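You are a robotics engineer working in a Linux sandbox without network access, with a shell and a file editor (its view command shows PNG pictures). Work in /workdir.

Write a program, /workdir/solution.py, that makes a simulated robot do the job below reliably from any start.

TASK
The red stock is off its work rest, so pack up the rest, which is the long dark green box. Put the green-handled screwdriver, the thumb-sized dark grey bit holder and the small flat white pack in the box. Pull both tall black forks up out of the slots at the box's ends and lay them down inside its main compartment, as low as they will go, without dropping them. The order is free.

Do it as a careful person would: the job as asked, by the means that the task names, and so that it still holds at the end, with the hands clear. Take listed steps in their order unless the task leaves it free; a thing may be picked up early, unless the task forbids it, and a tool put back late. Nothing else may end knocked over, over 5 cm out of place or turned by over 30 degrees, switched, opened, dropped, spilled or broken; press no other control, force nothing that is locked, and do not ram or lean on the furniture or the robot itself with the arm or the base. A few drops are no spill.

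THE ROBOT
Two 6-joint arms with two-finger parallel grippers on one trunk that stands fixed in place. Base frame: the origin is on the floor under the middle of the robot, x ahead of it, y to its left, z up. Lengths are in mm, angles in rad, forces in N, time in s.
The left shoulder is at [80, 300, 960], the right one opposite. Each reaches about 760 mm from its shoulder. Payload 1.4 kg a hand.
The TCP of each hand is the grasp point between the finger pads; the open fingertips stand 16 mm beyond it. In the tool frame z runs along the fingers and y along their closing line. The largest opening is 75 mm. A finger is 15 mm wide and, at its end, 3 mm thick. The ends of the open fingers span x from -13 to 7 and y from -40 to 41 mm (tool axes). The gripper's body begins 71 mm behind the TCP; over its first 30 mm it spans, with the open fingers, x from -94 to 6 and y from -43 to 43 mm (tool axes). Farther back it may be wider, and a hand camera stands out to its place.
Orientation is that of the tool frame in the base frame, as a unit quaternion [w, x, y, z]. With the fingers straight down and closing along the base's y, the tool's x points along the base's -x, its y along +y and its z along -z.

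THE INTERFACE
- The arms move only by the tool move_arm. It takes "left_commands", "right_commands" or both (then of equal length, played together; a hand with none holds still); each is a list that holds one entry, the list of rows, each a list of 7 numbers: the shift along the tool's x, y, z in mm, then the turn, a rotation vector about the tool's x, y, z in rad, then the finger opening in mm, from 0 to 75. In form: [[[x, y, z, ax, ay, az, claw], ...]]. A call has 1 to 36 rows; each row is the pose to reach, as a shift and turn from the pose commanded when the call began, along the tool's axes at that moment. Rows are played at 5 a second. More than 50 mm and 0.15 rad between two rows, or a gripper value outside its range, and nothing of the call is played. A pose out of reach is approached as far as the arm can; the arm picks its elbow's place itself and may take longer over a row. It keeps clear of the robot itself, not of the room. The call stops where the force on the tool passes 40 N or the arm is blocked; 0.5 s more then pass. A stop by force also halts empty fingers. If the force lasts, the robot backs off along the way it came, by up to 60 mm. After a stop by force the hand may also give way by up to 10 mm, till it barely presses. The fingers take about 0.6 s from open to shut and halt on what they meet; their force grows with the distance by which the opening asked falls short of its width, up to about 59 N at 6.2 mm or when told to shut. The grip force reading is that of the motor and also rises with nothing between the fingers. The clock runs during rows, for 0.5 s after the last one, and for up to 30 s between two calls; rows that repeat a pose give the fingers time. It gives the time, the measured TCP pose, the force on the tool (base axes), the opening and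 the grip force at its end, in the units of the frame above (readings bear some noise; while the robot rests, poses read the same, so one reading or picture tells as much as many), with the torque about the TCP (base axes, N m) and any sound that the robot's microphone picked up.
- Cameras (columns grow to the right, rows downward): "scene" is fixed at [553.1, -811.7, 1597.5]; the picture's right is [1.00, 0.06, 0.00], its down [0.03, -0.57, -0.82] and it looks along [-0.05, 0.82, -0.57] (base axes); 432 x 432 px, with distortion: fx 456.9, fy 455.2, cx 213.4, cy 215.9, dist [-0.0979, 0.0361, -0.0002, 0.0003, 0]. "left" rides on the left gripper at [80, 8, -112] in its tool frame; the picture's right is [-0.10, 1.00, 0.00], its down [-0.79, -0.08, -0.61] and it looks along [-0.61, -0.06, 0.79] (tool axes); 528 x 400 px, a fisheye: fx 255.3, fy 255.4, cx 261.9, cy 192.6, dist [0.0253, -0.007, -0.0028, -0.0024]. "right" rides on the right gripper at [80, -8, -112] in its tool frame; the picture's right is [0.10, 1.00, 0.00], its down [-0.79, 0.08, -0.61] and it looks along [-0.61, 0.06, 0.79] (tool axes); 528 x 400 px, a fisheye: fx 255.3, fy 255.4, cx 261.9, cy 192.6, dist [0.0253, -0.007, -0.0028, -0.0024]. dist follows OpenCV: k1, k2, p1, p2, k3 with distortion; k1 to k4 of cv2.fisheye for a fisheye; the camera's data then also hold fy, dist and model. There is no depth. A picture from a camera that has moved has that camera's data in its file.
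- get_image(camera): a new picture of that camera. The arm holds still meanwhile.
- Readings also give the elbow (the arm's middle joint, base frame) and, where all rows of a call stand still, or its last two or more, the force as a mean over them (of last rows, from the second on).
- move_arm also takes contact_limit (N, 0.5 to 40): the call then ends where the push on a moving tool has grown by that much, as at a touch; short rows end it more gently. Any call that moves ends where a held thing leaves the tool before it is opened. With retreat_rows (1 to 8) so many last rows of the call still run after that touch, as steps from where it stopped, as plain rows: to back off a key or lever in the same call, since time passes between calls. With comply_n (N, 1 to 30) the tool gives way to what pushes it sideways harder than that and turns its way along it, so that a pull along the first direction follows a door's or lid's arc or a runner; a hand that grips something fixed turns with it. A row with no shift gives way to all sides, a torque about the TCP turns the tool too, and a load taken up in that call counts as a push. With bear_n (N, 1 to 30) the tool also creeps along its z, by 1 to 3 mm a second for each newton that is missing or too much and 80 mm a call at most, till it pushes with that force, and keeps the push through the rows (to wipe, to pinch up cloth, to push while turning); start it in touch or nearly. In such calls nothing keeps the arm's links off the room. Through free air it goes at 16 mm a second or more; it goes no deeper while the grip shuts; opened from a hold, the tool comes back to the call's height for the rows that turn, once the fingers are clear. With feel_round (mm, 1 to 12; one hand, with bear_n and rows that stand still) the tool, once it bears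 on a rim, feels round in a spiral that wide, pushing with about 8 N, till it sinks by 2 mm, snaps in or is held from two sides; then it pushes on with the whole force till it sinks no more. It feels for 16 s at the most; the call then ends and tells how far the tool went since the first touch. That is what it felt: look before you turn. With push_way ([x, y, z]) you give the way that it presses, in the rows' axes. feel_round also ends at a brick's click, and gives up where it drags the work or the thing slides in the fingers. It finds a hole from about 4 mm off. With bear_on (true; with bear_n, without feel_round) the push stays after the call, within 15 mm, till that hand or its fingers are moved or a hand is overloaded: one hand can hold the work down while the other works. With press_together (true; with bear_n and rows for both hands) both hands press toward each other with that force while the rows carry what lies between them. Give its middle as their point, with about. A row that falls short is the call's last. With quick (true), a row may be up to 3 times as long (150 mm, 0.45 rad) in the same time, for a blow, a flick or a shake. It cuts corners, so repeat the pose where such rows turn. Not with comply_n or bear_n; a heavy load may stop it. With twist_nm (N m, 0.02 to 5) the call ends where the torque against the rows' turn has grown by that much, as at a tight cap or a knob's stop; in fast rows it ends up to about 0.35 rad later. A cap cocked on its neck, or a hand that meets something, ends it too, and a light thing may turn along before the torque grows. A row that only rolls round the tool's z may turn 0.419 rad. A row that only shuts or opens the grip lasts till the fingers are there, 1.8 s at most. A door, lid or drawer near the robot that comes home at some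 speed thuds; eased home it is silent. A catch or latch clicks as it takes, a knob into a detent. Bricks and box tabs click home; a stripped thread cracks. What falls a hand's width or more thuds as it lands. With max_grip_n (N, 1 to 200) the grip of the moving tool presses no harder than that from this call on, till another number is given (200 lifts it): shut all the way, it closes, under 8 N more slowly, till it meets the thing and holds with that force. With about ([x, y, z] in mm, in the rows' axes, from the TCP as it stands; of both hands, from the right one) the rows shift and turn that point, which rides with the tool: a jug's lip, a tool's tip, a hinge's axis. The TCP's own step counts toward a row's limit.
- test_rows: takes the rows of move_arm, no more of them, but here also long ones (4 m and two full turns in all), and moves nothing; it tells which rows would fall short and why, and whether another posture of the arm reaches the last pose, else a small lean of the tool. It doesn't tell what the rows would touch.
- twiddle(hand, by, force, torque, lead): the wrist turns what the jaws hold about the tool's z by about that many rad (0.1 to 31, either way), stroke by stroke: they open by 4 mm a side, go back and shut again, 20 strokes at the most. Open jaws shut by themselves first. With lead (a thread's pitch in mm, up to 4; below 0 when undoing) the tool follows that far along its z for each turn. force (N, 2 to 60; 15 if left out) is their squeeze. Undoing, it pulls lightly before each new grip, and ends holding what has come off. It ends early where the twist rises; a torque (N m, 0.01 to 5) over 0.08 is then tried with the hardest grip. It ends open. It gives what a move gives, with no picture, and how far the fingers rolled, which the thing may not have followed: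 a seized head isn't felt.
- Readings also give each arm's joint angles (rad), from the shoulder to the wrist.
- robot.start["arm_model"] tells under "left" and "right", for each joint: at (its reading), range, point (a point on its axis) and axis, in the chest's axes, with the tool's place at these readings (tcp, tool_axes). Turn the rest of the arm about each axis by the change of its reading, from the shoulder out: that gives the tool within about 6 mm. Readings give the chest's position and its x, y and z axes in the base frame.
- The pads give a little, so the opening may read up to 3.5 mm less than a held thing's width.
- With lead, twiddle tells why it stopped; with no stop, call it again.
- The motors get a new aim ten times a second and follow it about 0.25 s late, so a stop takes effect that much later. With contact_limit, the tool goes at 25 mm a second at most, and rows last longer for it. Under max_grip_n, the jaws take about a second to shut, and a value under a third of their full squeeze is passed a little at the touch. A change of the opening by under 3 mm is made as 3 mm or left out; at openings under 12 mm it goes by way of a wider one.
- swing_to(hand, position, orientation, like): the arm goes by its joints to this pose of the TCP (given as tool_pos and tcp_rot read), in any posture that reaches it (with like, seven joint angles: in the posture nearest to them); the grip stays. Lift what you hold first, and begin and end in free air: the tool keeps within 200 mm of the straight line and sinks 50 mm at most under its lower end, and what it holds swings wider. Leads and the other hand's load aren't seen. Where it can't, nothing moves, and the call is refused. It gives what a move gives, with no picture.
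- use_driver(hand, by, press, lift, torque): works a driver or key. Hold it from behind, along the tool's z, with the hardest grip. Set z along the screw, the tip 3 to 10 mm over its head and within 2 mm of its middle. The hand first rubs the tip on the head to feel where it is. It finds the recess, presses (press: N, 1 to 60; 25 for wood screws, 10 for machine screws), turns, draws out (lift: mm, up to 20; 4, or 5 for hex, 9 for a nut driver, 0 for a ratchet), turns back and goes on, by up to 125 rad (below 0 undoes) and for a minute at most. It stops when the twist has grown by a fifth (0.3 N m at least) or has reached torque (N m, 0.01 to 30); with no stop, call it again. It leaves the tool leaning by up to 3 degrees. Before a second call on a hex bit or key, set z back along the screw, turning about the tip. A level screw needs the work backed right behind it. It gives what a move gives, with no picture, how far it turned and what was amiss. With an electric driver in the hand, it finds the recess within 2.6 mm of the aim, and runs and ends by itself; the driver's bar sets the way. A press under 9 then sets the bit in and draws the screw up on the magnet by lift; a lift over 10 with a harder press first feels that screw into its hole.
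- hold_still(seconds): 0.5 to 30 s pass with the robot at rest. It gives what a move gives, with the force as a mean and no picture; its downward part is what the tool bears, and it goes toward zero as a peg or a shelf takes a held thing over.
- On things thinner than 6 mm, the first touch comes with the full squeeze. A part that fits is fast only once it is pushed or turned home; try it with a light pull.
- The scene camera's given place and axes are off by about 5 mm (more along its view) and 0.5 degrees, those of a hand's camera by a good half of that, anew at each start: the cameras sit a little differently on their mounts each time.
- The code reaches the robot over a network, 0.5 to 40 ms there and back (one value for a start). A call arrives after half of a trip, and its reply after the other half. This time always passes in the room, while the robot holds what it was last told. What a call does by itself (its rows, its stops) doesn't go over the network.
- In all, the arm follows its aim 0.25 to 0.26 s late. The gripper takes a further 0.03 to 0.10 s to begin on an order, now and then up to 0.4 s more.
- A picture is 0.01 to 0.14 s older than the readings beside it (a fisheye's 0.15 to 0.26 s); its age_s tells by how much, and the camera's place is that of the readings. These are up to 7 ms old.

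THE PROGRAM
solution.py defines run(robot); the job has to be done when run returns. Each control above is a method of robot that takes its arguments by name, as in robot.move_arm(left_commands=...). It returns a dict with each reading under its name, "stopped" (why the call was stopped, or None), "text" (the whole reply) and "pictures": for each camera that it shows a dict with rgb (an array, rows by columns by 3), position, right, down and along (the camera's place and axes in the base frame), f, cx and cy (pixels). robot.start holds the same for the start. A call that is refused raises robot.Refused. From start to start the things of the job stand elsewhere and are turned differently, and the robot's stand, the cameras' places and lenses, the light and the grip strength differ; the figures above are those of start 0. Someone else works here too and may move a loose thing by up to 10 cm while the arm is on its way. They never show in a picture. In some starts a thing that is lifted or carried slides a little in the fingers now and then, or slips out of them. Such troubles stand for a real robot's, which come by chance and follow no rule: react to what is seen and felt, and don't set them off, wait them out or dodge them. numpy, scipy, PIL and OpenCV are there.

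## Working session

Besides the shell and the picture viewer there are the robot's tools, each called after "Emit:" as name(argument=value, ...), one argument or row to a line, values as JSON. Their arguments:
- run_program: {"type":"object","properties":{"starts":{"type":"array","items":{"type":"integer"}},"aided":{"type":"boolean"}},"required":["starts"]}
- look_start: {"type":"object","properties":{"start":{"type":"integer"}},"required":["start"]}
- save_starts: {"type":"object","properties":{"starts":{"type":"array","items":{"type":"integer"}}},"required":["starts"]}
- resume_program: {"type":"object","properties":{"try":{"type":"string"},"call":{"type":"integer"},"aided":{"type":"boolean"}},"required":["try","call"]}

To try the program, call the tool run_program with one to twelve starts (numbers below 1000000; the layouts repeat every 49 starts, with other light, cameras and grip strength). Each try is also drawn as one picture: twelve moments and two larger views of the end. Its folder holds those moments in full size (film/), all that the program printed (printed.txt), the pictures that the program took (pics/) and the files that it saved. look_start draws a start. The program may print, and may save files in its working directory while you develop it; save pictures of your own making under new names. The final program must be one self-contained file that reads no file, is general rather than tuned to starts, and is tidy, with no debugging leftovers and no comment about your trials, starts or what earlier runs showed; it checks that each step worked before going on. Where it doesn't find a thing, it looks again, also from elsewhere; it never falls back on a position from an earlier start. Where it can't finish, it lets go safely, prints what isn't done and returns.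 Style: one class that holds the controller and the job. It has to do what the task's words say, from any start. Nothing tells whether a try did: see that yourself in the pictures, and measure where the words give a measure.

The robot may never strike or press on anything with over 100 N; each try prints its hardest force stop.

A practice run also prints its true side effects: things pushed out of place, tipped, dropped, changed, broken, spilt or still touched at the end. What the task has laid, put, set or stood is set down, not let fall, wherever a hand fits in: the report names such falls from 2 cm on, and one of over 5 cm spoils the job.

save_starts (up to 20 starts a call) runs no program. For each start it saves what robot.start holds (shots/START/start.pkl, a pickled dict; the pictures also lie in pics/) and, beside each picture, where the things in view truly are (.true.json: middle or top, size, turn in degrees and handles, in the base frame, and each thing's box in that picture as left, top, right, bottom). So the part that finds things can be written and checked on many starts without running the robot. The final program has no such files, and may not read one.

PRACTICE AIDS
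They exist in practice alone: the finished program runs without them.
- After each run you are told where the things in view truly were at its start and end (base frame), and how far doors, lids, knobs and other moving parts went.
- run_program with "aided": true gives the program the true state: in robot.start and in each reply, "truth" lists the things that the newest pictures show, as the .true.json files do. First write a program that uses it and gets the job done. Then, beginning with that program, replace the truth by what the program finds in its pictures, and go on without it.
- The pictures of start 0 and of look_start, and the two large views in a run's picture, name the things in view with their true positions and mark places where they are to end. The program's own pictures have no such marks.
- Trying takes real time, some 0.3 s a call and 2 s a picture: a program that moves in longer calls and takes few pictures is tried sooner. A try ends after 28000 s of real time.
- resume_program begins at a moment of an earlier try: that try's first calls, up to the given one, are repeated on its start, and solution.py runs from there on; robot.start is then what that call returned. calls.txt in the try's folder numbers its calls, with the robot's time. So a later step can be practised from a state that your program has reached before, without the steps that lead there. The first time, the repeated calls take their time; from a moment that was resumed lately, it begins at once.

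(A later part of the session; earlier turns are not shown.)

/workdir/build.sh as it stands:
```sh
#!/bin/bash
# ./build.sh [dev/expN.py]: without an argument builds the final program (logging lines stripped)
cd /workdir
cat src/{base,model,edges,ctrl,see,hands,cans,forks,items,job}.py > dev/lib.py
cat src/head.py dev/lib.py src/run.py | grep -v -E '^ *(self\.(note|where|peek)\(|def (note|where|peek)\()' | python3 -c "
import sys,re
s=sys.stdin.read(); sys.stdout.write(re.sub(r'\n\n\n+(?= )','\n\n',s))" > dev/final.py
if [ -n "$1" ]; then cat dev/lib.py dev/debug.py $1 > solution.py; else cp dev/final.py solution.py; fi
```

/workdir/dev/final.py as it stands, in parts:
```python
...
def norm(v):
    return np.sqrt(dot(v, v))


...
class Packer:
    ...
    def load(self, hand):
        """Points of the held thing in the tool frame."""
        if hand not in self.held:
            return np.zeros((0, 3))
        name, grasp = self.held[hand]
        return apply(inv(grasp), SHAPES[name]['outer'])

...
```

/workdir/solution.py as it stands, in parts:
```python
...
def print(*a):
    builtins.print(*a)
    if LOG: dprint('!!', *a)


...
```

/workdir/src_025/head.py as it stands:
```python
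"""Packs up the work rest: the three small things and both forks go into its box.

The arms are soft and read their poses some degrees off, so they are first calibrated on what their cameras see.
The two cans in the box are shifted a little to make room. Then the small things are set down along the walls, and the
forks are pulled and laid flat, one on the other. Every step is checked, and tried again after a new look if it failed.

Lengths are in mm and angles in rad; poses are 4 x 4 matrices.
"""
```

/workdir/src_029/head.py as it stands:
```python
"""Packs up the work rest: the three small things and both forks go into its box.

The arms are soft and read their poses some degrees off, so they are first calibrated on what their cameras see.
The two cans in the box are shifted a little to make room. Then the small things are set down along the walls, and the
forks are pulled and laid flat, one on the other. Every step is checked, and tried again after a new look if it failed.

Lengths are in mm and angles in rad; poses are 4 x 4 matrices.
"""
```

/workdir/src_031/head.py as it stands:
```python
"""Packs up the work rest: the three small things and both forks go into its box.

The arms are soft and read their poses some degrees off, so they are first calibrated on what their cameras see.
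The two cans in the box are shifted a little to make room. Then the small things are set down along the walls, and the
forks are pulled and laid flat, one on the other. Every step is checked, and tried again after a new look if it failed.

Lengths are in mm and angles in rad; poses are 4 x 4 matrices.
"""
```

```bash
cd /workdir && ./build.sh; for d in runs/032_*; do echo == $d; grep -E '# (room|tool|cans|release|refind (oil|deg))|= .*(can|spray)|!!' $d/debug.txt | cut -c1-220; done
```

```text
== runs/032_start331571
   # cans {'degreaser': (array([23.3,  0.9, 38.3]), np.float64(26.012885068981834)), 'oil can': (array([ -0.9, 112.8,  42.7]), np.float64(-93.09085592706326))}
   # tool left -11.104162095331887 [ 0.  -3.5  0.8  0.1  8. ]
   # refind oil can 0.7258064516129032 [-3.5 -1.   0.4  0.   0.  -0. ]
   = gun oil spray can    [  6. 151.  42.] {'yaw': -4.0, 'tilt': 90, 'foot_top_z': [907.0, 977.0]}
   = white degreaser can  [18. -3. 38.] {'yaw': -64.0, 'tilt': 90, 'foot_top_z': [902.0, 973.0]}
   = gun oil spray can    [  6. 151.  42.] {'yaw': -4.0, 'tilt': 90, 'foot_top_z': [907.0, 977.0]}
   = oil spray button     [ 1. 72. 42.] {'now': -0.0}
   = white degreaser can  [18. -2. 38.] {'yaw': -64.0, 'tilt': 90, 'foot_top_z': [902.0, 973.0]}
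   # room 46.62407448264606 37.19258227433822 36.71790647451777 0.14527422270994592 inf
   # tool right -1.7591588026006897 [  0.3   0.8   2.3 -39.   -3.2]
   # refind degreaser 0.5151515151515151 [-2.5 -4.  -0.2 -0.   0.   1.6]
   = white degreaser can  [11. 16. 38.] {'yaw': -67.0, 'tilt': 90, 'foot_top_z': [903.0, 973.0]}
   = gun oil spray can    [  6. 151.  42.] {'yaw': -4.0, 'tilt': 90, 'foot_top_z': [907.0, 977.0]}
   = white degreaser can  [12. 14. 38.] {'yaw': -67.0, 'tilt': 90, 'foot_top_z': [902.0, 973.0]}
   # room 31.92963368950886 23.948371611478102 23.717475008118075 3.418658099065002 17.41725316482041
   # tool right -2.97192521828902 [  0.8   1.   -0.5 -40.6  -5.1]
   # refind degreaser 0.6349206349206349 [-0.7 -6.2 -0.5  0.   0.   1.9]
   = white degreaser can  [ 5. 29. 38.] {'yaw': 112.0, 'tilt': 90, 'foot_top_z': [911.0, 965.0]}
   = gun oil spray can    [  6. 151.  42.] {'yaw': -4.0, 'tilt': 90, 'foot_top_z': [907.0, 977.0]}
   = white degreaser can  [ 5. 29. 38.] {'yaw': 110.0, 'tilt': 90, 'foot_top_z': [911.0, 965.0]}
   # room 13.158343093908126 8.342042781908638 7.582019462169093 7.9997755769999115 3.212158681390786
   # tool right -1.9701391687637786 [  0.9   1.   -0.5 -40.2  -6.2]
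   # refind degreaser 0.7903225806451613 [ 0.7 -6.4 -0.5  0.   0.   1.5]
   = white degreaser can  [ 5. 30. 38.] {'yaw': 109.0, 'tilt': 90, 'foot_top_z': [910.0, 966.0]}
   = gun oil spray can    [  6. 151.  42.] {'yaw': -4.0, 'tilt': 90, 'foot_top_z': [907.0, 977.0]}
   = white degreaser can  [ 5. 31. 38.] {'yaw': 108.0, 'tilt': 90, 'foot_top_z': [910.0, 966.0]}
   # room 10.691056615934471 6.6656928070494885 5.804640308127766 8.975574077071393 0.603231425480363
   # release wide fork right 1.0 -96.124067461898 [ 2.6 40.  38.4 17.5 35.1  7.  18.8 20.1  2.4] [[  10.  -122.5   24.5]]
   # release wide fork right -1.0 -119.40571661424866 [ 2.8 87.2 30.  14.4 41.2 11.9  0.3 18.3 -8.9] [[  10.  -107.5   24.5]]
   # release wide fork left 1.0 -184.3049744114375 [  7.8 144.4  33.9  18.3  41.3  16.7  19.8  -3.6 -21.8] [[  35.  -120.    37.7]]
   # release wide fork left -1.0 -1032.9323738683338 [  7.2 129.6  42.   -7.2  35.6   4.  -14.3  20.7  -4.6] [[  35.  -112.5   37.7]]
   # release wide fork left 1.0 -553.3088958018419 [  0.4  60.3  40.3  37.7  49.3  12.   -6.8  14.9 -12.2] [[   0.  -122.5   24.5]]
   # release wide fork left -1.0 -2121.856070928539 [ 7.6 42.6 32.  17.1 33.4  4.   0.2 -0.1 -0. ] [[  35.  -112.5   37.7]]
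   # release wide fork right 1.0 -94.90115443474721 [  2.9 111.3  23.4 -21.   35.5   6.1  18.5  20.8   2.1] [[  10.  -122.5   24.5]]
   # release wide fork right -1.0 -122.79075628614211 [  7.7 128.6  30.  -15.5  40.    4.   -2.5  16.8   9.2] [[  35.  -112.5   37.7]]
   # release narrow fork left 1.0 -197.28857403324653 [  7.3 160.   30.5  15.7  23.1   4.   13.3  -1.  -22.9] [[  35.  -120.    56.4]]
   # release narrow fork left -1.0 -186.052987266711 [  7.8  47.3  27.7 -29.2  27.    7.7 -14.7  20.1  -0.5] [[  35.  -102.5   49.2]]
   # release narrow fork right 1.0 -184.88550095531846 [  7.7 101.3  32.5  10.1  23.    4.   12.6  16.2  11.7] [[  35.  -120.    56.4]]
   # release narrow fork right -1.0 -178.7182199908364 [ 7.3 95.4 35.  12.6 26.4  5.8 -9.5 14.5  2.9] [[  35.  -102.5   49.2]]
   # release narrow fork right 1.0 -184.7580507604008 [  7.6 138.3  37.9   7.2  23.2   4.    7.8  16.1  12. ] [[  35.  -120.    56.4]]
   # release narrow fork right -1.0 -178.54534431194807 [ 7.1 74.3 40.4 34.8 26.6  5.7 -8.3 15.9  1.1] [[  35.  -102.5   49.2]]
!! All is packed.
== runs/032_start567342
   # cans {'degreaser': (array([22.4,  2.1, 38.3]), np.float64(26.59812718776307)), 'oil can': (array([ -1.2, 114.1,  42.5]), np.float64(-93.03622703036751))}
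   # tool left -3.789700558996258 [ 0.2 30.6  0.6  0.   8. ]
   # refind oil can 0.4878048780487805 [-2.8 -1.7  0.1 -0.   0.   0.4]
   = gun oil spray can    [  7. 152.  42.] {'yaw': -4.0, 'tilt': 90, 'foot_top_z': [908.0, 977.0]}
   = white degreaser can  [18. -3. 38.] {'yaw': -64.0, 'tilt': 90, 'foot_top_z': [902.0, 973.0]}
   = oil spray button     [-1. 73. 43.] {'now': -0.0}
   = gun oil spray can    [  5. 152.  43.] {'yaw': -4.0, 'tilt': 90, 'foot_top_z': [906.0, 979.0]}
   = white degreaser can  [18. -3. 38.] {'yaw': -64.0, 'tilt': 90, 'foot_top_z': [902.0, 973.0]}
   # room 43.829164591824636 40.58143146825027 34.16891414231599 0.12205286707290136 inf
   # tool left -4.151152427816037 [ -1.2   1.    0.7 -40.6  -9.9]
   # refind degreaser 0.7307692307692307 [-3.7 -5.1 -0.4  0.  -0.   0.4]
   = white degreaser can  [14. 15. 38.] {'yaw': -70.0, 'tilt': 90, 'foot_top_z': [902.0, 974.0]}
   = gun oil spray can    [  5. 152.  43.] {'yaw': -4.0, 'tilt': 90, 'foot_top_z': [906.0, 979.0]}
   = white degreaser can  [14. 15. 38.] {'yaw': -70.0, 'tilt': 90, 'foot_top_z': [902.0, 973.0]}
   # room 22.718551962726615 23.213743630661675 18.512321151572305 5.8962961890713 14.593162457888692
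   # tool left -3.165064242280386 [ -1.1   0.9   0.7 -40.1 -12. ]
   # refind degreaser 0.6 [-2.1 -5.4 -0.3 -0.  -0.   0.1]
   = white degreaser can  [11. 29. 38.] {'yaw': -77.0, 'tilt': 90, 'foot_top_z': [908.0, 967.0]}
   = gun oil spray can    [  5. 152.  43.] {'yaw': -4.0, 'tilt': 90, 'foot_top_z': [906.0, 979.0]}
   = white degreaser can  [11. 28. 38.] {'yaw': -76.0, 'tilt': 90, 'foot_top_z': [908.0, 968.0]}
   # room 5.996722635706163 10.757924837206524 7.1760537305758305 12.295258773357956 0.14353605873535003
   # tool left -3.257270080831754 [ -0.8   0.9  -1.9 -40.3  -4.1]
   = white degreaser can  [12. 32. 38.] {'yaw': -82.0, 'tilt': 90, 'foot_top_z': [908.0, 968.0]}
   = gun oil spray can    [  5. 152.  43.] {'yaw': -4.0, 'tilt': 90, 'foot_top_z': [906.0, 979.0]}
   = white degreaser can  [12. 32. 38.] {'yaw': -82.0, 'tilt': 90, 'foot_top_z': [908.0, 968.0]}
   # room -1.0432837243144562 8.445343598940092 5.9315266577967165 17.84887853785217 -4.105924383355074
   # release wide fork right 1.0 -117.32989612189412 [ 3.2 40.2 36.3  1.  33.1 19.6 13.6 14.   6.8] [[  15.  -120.    24.5]]
   # release wide fork right -1.0 -108.58297227144499 [ 4.3 70.9 40.2 19.7 32.1 18.8 -7.  -4.6 22.9] [[  20.  -105.    24.5]]
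   # release wide fork left 1.0 -81.84123801622528 [  4.8  84.   37.1  17.   36.8   5.5 -16.6  18.4 -12.9] [[  20.  -120.    24.5]]
   # release wide fork left -1.0 -293.7753566985764 [  6.1 123.6  41.6  -5.   34.    5.  -22.3  22.  -20.4] [[  30. -105.   33.]]
   # release wide fork left 1.0 -79.42949580884198 [  4.3  53.6  25.5  21.7  35.    4.  -19.5  22.  -11.3] [[  20.  -120.    24.5]]
   # release wide fork left -1.0 -567.0835778958938 [  0.5 155.8  42.   11.5  39.9   6.5 -22.9  22.9 -14.6] [[   0.  -105.    24.5]]
   # release narrow fork left 1.0 -168.9901488454045 [  4.4 132.   24.   13.9  33.5   4.5 -14.4  21.8 -10.6] [[  20.  -122.5   50.9]]
   # release narrow fork left -1.0 -158.13996010701027 [  7.3  70.7  26.5 -29.   28.4   5.2  -2.5  22.1   6.6] [[  35. -100.   51.]]
   # release narrow fork right 1.0 -262.4598325623018 [  0.2 102.4  42.    7.6  29.7  17.   22.   21.5  17.1] [[   0.  -125.    50.2]]
   # release narrow fork right -1.0 -160.55951416378184 [  7.6 100.8  33.1  10.4  27.5   7.2   7.1  16.3  -5.2] [[  35. -100.   51.]]
   # release narrow fork right 1.0 -518.1175241278227 [  0.9 117.5  36.3   0.7  37.8   4.   16.    9.5  10.2] [[   0.  -125.    50.2]]
   # release narrow fork right -1.0 -162.94197866027847 [  7.9  79.5  39.9 -15.7  26.6   5.1   1.1  14.   -2.9] [[  35. -100.   51.]]
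!! All is packed.
== runs/032_start862668
   # cans {'degreaser': (array([23.7,  1.3, 38.3]), np.float64(-153.81871721718468)), 'oil can': (array([  0.5, 113.5,  42.6]), np.float64(-93.11280502097493))}
   # tool right -16.112987384345697 [ 0.  35.   0.7  0.4  8. ]
   # refind oil can 0.5967741935483871 [-2.7  0.2 -0.  -0.  -0.  -0.1]
   = gun oil spray can    [  4. 153.  42.] {'yaw': -2.0, 'tilt': 90, 'foot_top_z': [907.0, 977.0]}
   = white degreaser can  [18. -2. 38.] {'yaw': -64.0, 'tilt': 90, 'foot_top_z': [902.0, 973.0]}
   = oil spray button     [ 1. 73. 43.] {'now': -0.0}
   = gun oil spray can    [  4. 153.  43.] {'yaw': -2.0, 'tilt': 90, 'foot_top_z': [908.0, 977.0]}
   = white degreaser can  [18. -2. 38.] {'yaw': -64.0, 'tilt': 90, 'foot_top_z': [902.0, 973.0]}
   # room 52.083470701104176 42.73044997824988 36.59345941484754 0.3165112103216537 inf
   # tool right -0.01749540158787681 [  0.3   0.7   2.3 -40.3  -2.9]
   # refind degreaser 0.3181818181818182 [-0.   3.6 -0.2  0.  -0.   2. ]
   = white degreaser can  [12. 15. 38.] {'yaw': -67.0, 'tilt': 90, 'foot_top_z': [903.0, 973.0]}
   = gun oil spray can    [  4. 153.  43.] {'yaw': -2.0, 'tilt': 90, 'foot_top_z': [908.0, 977.0]}
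   = white degreaser can  [11. 15. 38.] {'yaw': -67.0, 'tilt': 90, 'foot_top_z': [903.0, 973.0]}
   # room 30.689050218960286 22.946299692502684 22.944701676727735 3.087871224563024 23.09183212820004
   # tool right -0.007115028778067511 [  0.1   0.6   1.9 -40.3  -0.5]
   # refind degreaser 0.4393939393939394 [-0.7  5.1 -0.4 -0.  -0.   1.7]
   = white degreaser can  [ 7. 30. 38.] {'yaw': -74.0, 'tilt': 90, 'foot_top_z': [911.0, 965.0]}
   = gun oil spray can    [  4. 153.  43.] {'yaw': -2.0, 'tilt': 90, 'foot_top_z': [908.0, 977.0]}
   = white degreaser can  [ 8. 26. 38.] {'yaw': -72.0, 'tilt': 90, 'foot_top_z': [908.0, 968.0]}
   # room 14.948925297900242 11.74023698274803 11.132424753423443 8.20851109952421 3.945739496852429
   # tool right -0.0050643825066046585 [  0.1   0.6   2.  -40.3  -0.6]
   # refind degreaser 0.3787878787878788 [-0.9  4.8 -0.6  0.  -0.   1.2]
   = white degreaser can  [ 6. 33. 38.] {'yaw': -79.0, 'tilt': 90, 'foot_top_z': [911.0, 965.0]}
   = gun oil spray can    [  4. 153.  43.] {'yaw': -2.0, 'tilt': 90, 'foot_top_z': [908.0, 977.0]}
   = white degreaser can  [ 7. 30. 38.] {'yaw': -77.0, 'tilt': 90, 'foot_top_z': [908.0, 968.0]}
   # room 8.72237476927862 10.510447255359217 9.787992963383825 13.287975268499414 -1.1834994555232008
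   # tool right -0.0024453304660633887 [  0.9   1.   -0.5 -40.3  -6.1]
   # refind degreaser 0.19696969696969696 [ 0.6  7.  -0.5  0.   0.   3.5]
!! making room: it is no longer where it was
   = gun oil spray can    [  4. 153.  43.] {'yaw': -2.0, 'tilt': 90, 'foot_top_z': [908.0, 977.0]}
   = oil spray button     [ 1. 73. 43.] {'now': -0.0}
   = white degreaser can  [ 7. 30. 38.] {'yaw': -77.0, 'tilt': 90, 'foot_top_z': [908.0, 968.0]}
   # room 3.780847633229911 6.329721214241147 4.522337065507607 13.39311286337532 inf
   # release wide fork right 1.0 -88.50151783895261 [ 4.5 88.1 31.2 10.2 36.8  4.   6.5 22.2  0.7] [[  20.  -120.    24.5]]
   # release wide fork right -1.0 -78.64687224400487 [  4.1 102.3  23.1   0.4  37.5   4.    5.   22.7  -3. ] [[  20.  -107.5   24.5]]
   # release wide fork left 1.0 -544.5944218416485 [  2.7 151.6  35.3  14.3  41.7  18.8  -6.8  13.5 -12.4] [[  10.  -122.5   24.5]]
   # release wide fork left -1.0 -3586.513330200144 [  7.1 156.8  37.2 -30.   38.    4.    2.    7.8 -13.7] [[  35. -110.   37.]]
   # release wide fork left 1.0 -730.8686944849844 [  0.8  49.8  41.4  20.4  25.6  12.6   7.   14.4 -22.1] [[   0.  -120.    24.5]]
   # release wide fork left -1.0 -6852.149223260781 [  7.9 148.7  39.7  -9.   40.8   4.   -0.4  -0.   -1.2] [[  35. -110.   37.]]
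   # release wide fork right 1.0 -89.09951941590668 [ 4.4 42.2 22.  42.3 37.5  4.   6.1 22.2 -3.2] [[  20.  -120.    24.5]]
   # release wide fork right -1.0 -78.73496775450845 [  4.9 155.4  23.1  39.3  42.6   4.    1.8  17.3  -5.2] [[  20.  -107.5   24.5]]
   # release narrow fork left 1.0 -572.3067695088397 [  0.5 153.1  41.   19.2  36.7  20.6  -5.    1.3 -19.6] [[   0.  -125.    50.1]]
   # release narrow fork left -1.0 -572.6718059078709 [  3.5  41.4  39.1 -24.3  33.3  10.3 -22.9   4.1 -22.7] [[ 15.  -95.   49.4]]
   # release narrow fork right 1.0 -173.815243103973 [ 3.1 99.  27.  13.3 32.4  4.   9.9 22.9 -2.3] [[  15.  -125.    50.2]]
   # release narrow fork right -1.0 -161.40228549214817 [ 7.6 99.8 28.3 11.9 26.4  5.7 -6.6 16.9 -2.8] [[  35.  -100.    49.3]]
   # release narrow fork right 1.0 -173.607442844188 [  2.1 149.7  22.  -27.5  35.8   4.   19.7  22.9   6.3] [[  10. -125.   50.]]
   # release narrow fork right -1.0 -161.3033182943757 [ 7.9 48.4 39.2 25.1 26.1  5.7 -6.1 16.2 -2.8] [[  35.  -100.    49.3]]
!! All is packed.
== runs/032_start865305
   # cans {'degreaser': (array([23.4,  0.3, 38.3]), np.float64(-153.72538682739048)), 'oil can': (array([ -0.8, 112.5,  42.6]), np.float64(-93.19385189417183))}
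   # tool left -6.193657846415509 [ 0.4 24.9  0.6  0.   8. ]
   # refind oil can 0.4731182795698925 [-0.9  0.   0.1  0.  -0.   0.1]
   = gun oil spray can    [  9. 151.  42.] {'yaw': -3.0, 'tilt': 90, 'foot_top_z': [908.0, 976.0]}
   = white degreaser can  [18. -3. 38.] {'yaw': -64.0, 'tilt': 90, 'foot_top_z': [902.0, 973.0]}
   = oil spray button     [ 5. 72. 42.] {'now': -0.0}
   = gun oil spray can    [  8. 152.  42.] {'yaw': -3.0, 'tilt': 90, 'foot_top_z': [907.0, 977.0]}
   = white degreaser can  [18. -2. 38.] {'yaw': -64.0, 'tilt': 90, 'foot_top_z': [902.0, 973.0]}
   # room 47.55423612397168 33.58632646763431 36.59397691776254 0.02908673659041408 inf
   # tool left -4.995950378012793 [ -1.2   1.    0.7 -40.6  -9.4]
   # refind degreaser 0.8181818181818182 [-0.9  1.9 -0.4  0.   0.   0. ]
   = white degreaser can  [13. 18. 38.] {'yaw': -70.0, 'tilt': 90, 'foot_top_z': [904.0, 972.0]}
   = gun oil spray can    [  8. 152.  42.] {'yaw': -3.0, 'tilt': 90, 'foot_top_z': [907.0, 977.0]}
   = white degreaser can  [14. 15. 38.] {'yaw': -70.0, 'tilt': 90, 'foot_top_z': [902.0, 973.0]}
   # room 25.20879394819545 17.4764029402506 19.157479258921672 6.1859479551504615 18.20140930501315
   # tool left -4.651540544495886 [ -1.2   1.    0.6 -40.8  -9.7]
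   # refind degreaser 0.7692307692307693 [-1.   2.4 -0.5  0.   0.   0.1]
   = white degreaser can  [11. 29. 38.] {'yaw': -75.0, 'tilt': 90, 'foot_top_z': [911.0, 965.0]}
   = gun oil spray can    [  8. 152.  42.] {'yaw': -3.0, 'tilt': 90, 'foot_top_z': [907.0, 977.0]}
   = white degreaser can  [12. 26. 38.] {'yaw': -72.0, 'tilt': 90, 'foot_top_z': [908.0, 968.0]}
   # room 15.101270681289062 12.004109618127451 12.11446765756224 8.928350910257382 4.228698686353699
   # tool left -2.3714785511991057 [ -1.1   0.9   0.8 -38.8 -11.8]
   # refind degreaser 0.8148148148148148 [ 3.9 -4.9 -0.1  0.   0.   0.5]
   = white degreaser can  [14. 37. 38.] {'yaw': -85.0, 'tilt': 90, 'foot_top_z': [908.0, 968.0]}
   = gun oil spray can    [  8. 152.  42.] {'yaw': -3.0, 'tilt': 90, 'foot_top_z': [907.0, 977.0]}
   = white degreaser can  [14. 37. 38.] {'yaw': -85.0, 'tilt': 90, 'foot_top_z': [908.0, 968.0]}
   # room -7.0053679423304835 -0.4660130785592216 1.4581055040816224 20.915015187682695 -1.9028389368383891
   # release wide fork right 1.0 -139.238009713643 [ 8.9 66.6 37.9 -1.7 38.9  7.4  7.8 15.6  1.1] [[  40.  -115.    37.7]]
   # release wide fork right -1.0 -104.46704237898707 [ 2.8 75.2 35.9 14.3 37.3 16.1 15.8 19.4  6. ] [[  10.  -100.    24.5]]
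   # release wide fork left 1.0 -95.55532279894234 [  2.7 147.7  33.7  11.6  42.8  12.3 -20.5  18.4 -10.9] [[  10.  -117.5   24.5]]
   # release wide fork left -1.0 -358.6858377614377 [  5.3 124.4  42.   -3.3  37.1  12.1 -22.9  22.9 -22.8] [[  25.  -100.    36.8]]
   # release wide fork left 1.0 -96.974362692807 [  2.9  40.   22.   45.   36.3  13.5 -20.9  22.9 -14.8] [[  10.  -117.5   24.5]]
   # release wide fork left -1.0 -1043.9642167682305 [  2.6 146.4  22.   17.5  32.7   4.  -12.8   4.    2.5] [[  10.  -100.    24.5]]
   # release narrow fork left 1.0 -161.57641529137786 [  6.6 109.   27.4  15.6  28.1   5.9   5.    8.8 -13.6] [[  30.  -120.    51.1]]
   # release narrow fork left -1.0 -158.04013145194585 [  7.7 100.4  29.7 -26.8  27.4   7.2  -5.8  17.4  -0.8] [[ 35.  -97.5  50.7]]
   # release narrow fork right 1.0 -221.18570636173456 [  3.7 117.2  35.9  -0.   29.2   8.   22.9  18.8   8.6] [[  15.  -122.5   50.9]]
   # release narrow fork right -1.0 -156.13868350736774 [  7.9  94.8  36.1  19.   27.7   5.  -10.1   4.   15.2] [[ 35.  -97.5  50.7]]
   # release narrow fork right 1.0 -594.0259191897184 [  0.   49.3  25.6 -30.   41.6   4.   13.2   0.9  11.5] [[   0.  -122.5   50.4]]
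   # release narrow fork right -1.0 -155.89381053852082 [  7.8  91.2  24.4 -13.3  26.3   5.1  -9.4   4.9  17.4] [[ 35.  -97.5  50.7]]
!! All is packed.
```

View /workdir/runs/032_start331571/film.png

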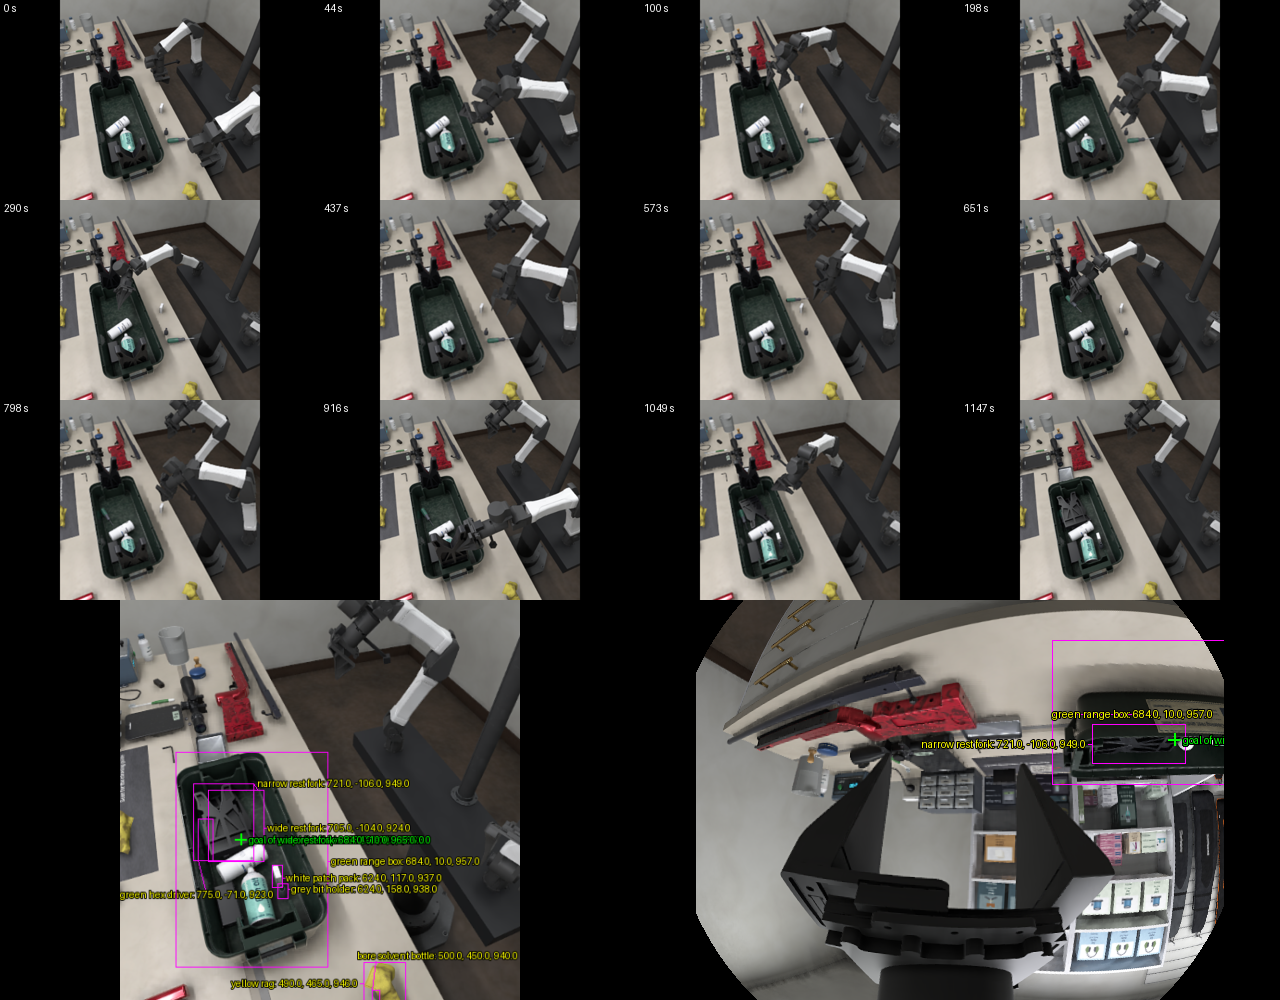

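```bash
cd /workdir && cat > dev/t70.py <<'E'
import pickle,glob,sys,numpy as np
for d in sorted(sum([glob.glob(f'/workdir/runs/{r}_*') for r in sys.argv[1:]],[])):
    try: log=pickle.load(open(d+'/log.pkl','rb'))
    except Exception: continue
    first,last={}, {}
    for i,(n,a,r,_) in enumerate(log):
        for t in r.get('truth') or []:
            first.setdefault(t['name'],t); last[t['name']]=(i,t)
    out=[]
    for k in first:
        a,(i,b)=first[k],last[k]
        if 'centre' not in a: continue
        dd=np.linalg.norm(np.subtract(a['centre'],b['centre']))
        if dd>1.5 and not any(w in k for w in('fork','driver','holder','patch','button')):
            out.append('%s %.0f mm %.0f deg (call %d/%d)'%(k,dd,(b.get('yaw',0)-a.get('yaw',0)+90)%180-90,i,len(log)))
    print(d[-15:],out)
E
python3 dev/t70.py 032 030; cmp solution.py dev/final.py && echo final; python3 -c "
import random
random.seed(7)
for l in (20,37,23,14,13,29,44,5,33,41,10,48):
    n=random.randrange(2000,20000)*49+l; print(n,end=', ')"
```

```text
030_start349659 ['gun oil spray can 35 mm 0 deg (call 593/595)', 'white degreaser can 36 mm -10 deg (call 593/595)', 'degreaser cap 27 mm -10 deg (call 593/595)']
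030_start819656 ['gun oil spray can 38 mm 0 deg (call 515/517)', 'white degreaser can 33 mm -12 deg (call 515/517)', 'degreaser cap 22 mm -12 deg (call 515/517)']
030_start865305 ['gun oil spray can 39 mm 1 deg (call 493/495)', 'white degreaser can 40 mm -14 deg (call 493/495)', 'degreaser cap 27 mm -14 deg (call 493/495)']
/030_start98029 ['white degreaser can 34 mm -13 deg (call 525/527)', 'gun oil spray can 41 mm 3 deg (call 525/527)', 'degreaser cap 23 mm -13 deg (call 525/527)']
032_start331571 ['green range box 4 mm 1 deg (call 580/581)', 'gun oil spray can 35 mm 0 deg (call 579/581)', 'white degreaser can 37 mm -10 deg (call 579/581)', 'flat black jag case 3 mm 1 deg (call 579/581)', 'degreaser cap 28 mm -10 deg (call 579/581)']
032_start567342 ['gun oil spray can 36 mm -1 deg (call 484/486)', 'white degreaser can 36 mm -20 deg (call 484/486)', 'degreaser cap 19 mm -20 deg (call 484/486)']
032_start862668 ['gun oil spray can 37 mm 1 deg (call 527/529)', 'white degreaser can 35 mm -13 deg (call 527/529)', 'degreaser cap 23 mm -13 deg (call 527/529)']
032_start865305 ['gun oil spray can 36 mm 0 deg (call 478/480)', 'white degreaser can 40 mm -21 deg (call 478/480)', 'degreaser cap 22 mm -21 deg (call 478/480)']
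final
617959, 340244, 731936, 175532, 214290, 958420, 249160, 685123, 191133, 912764, 442725, 158220, 
```

```bash
cd /workdir && cp -r src src_033 && cp dev/final.py dev/final_033.py
```

```text
(no output)
```

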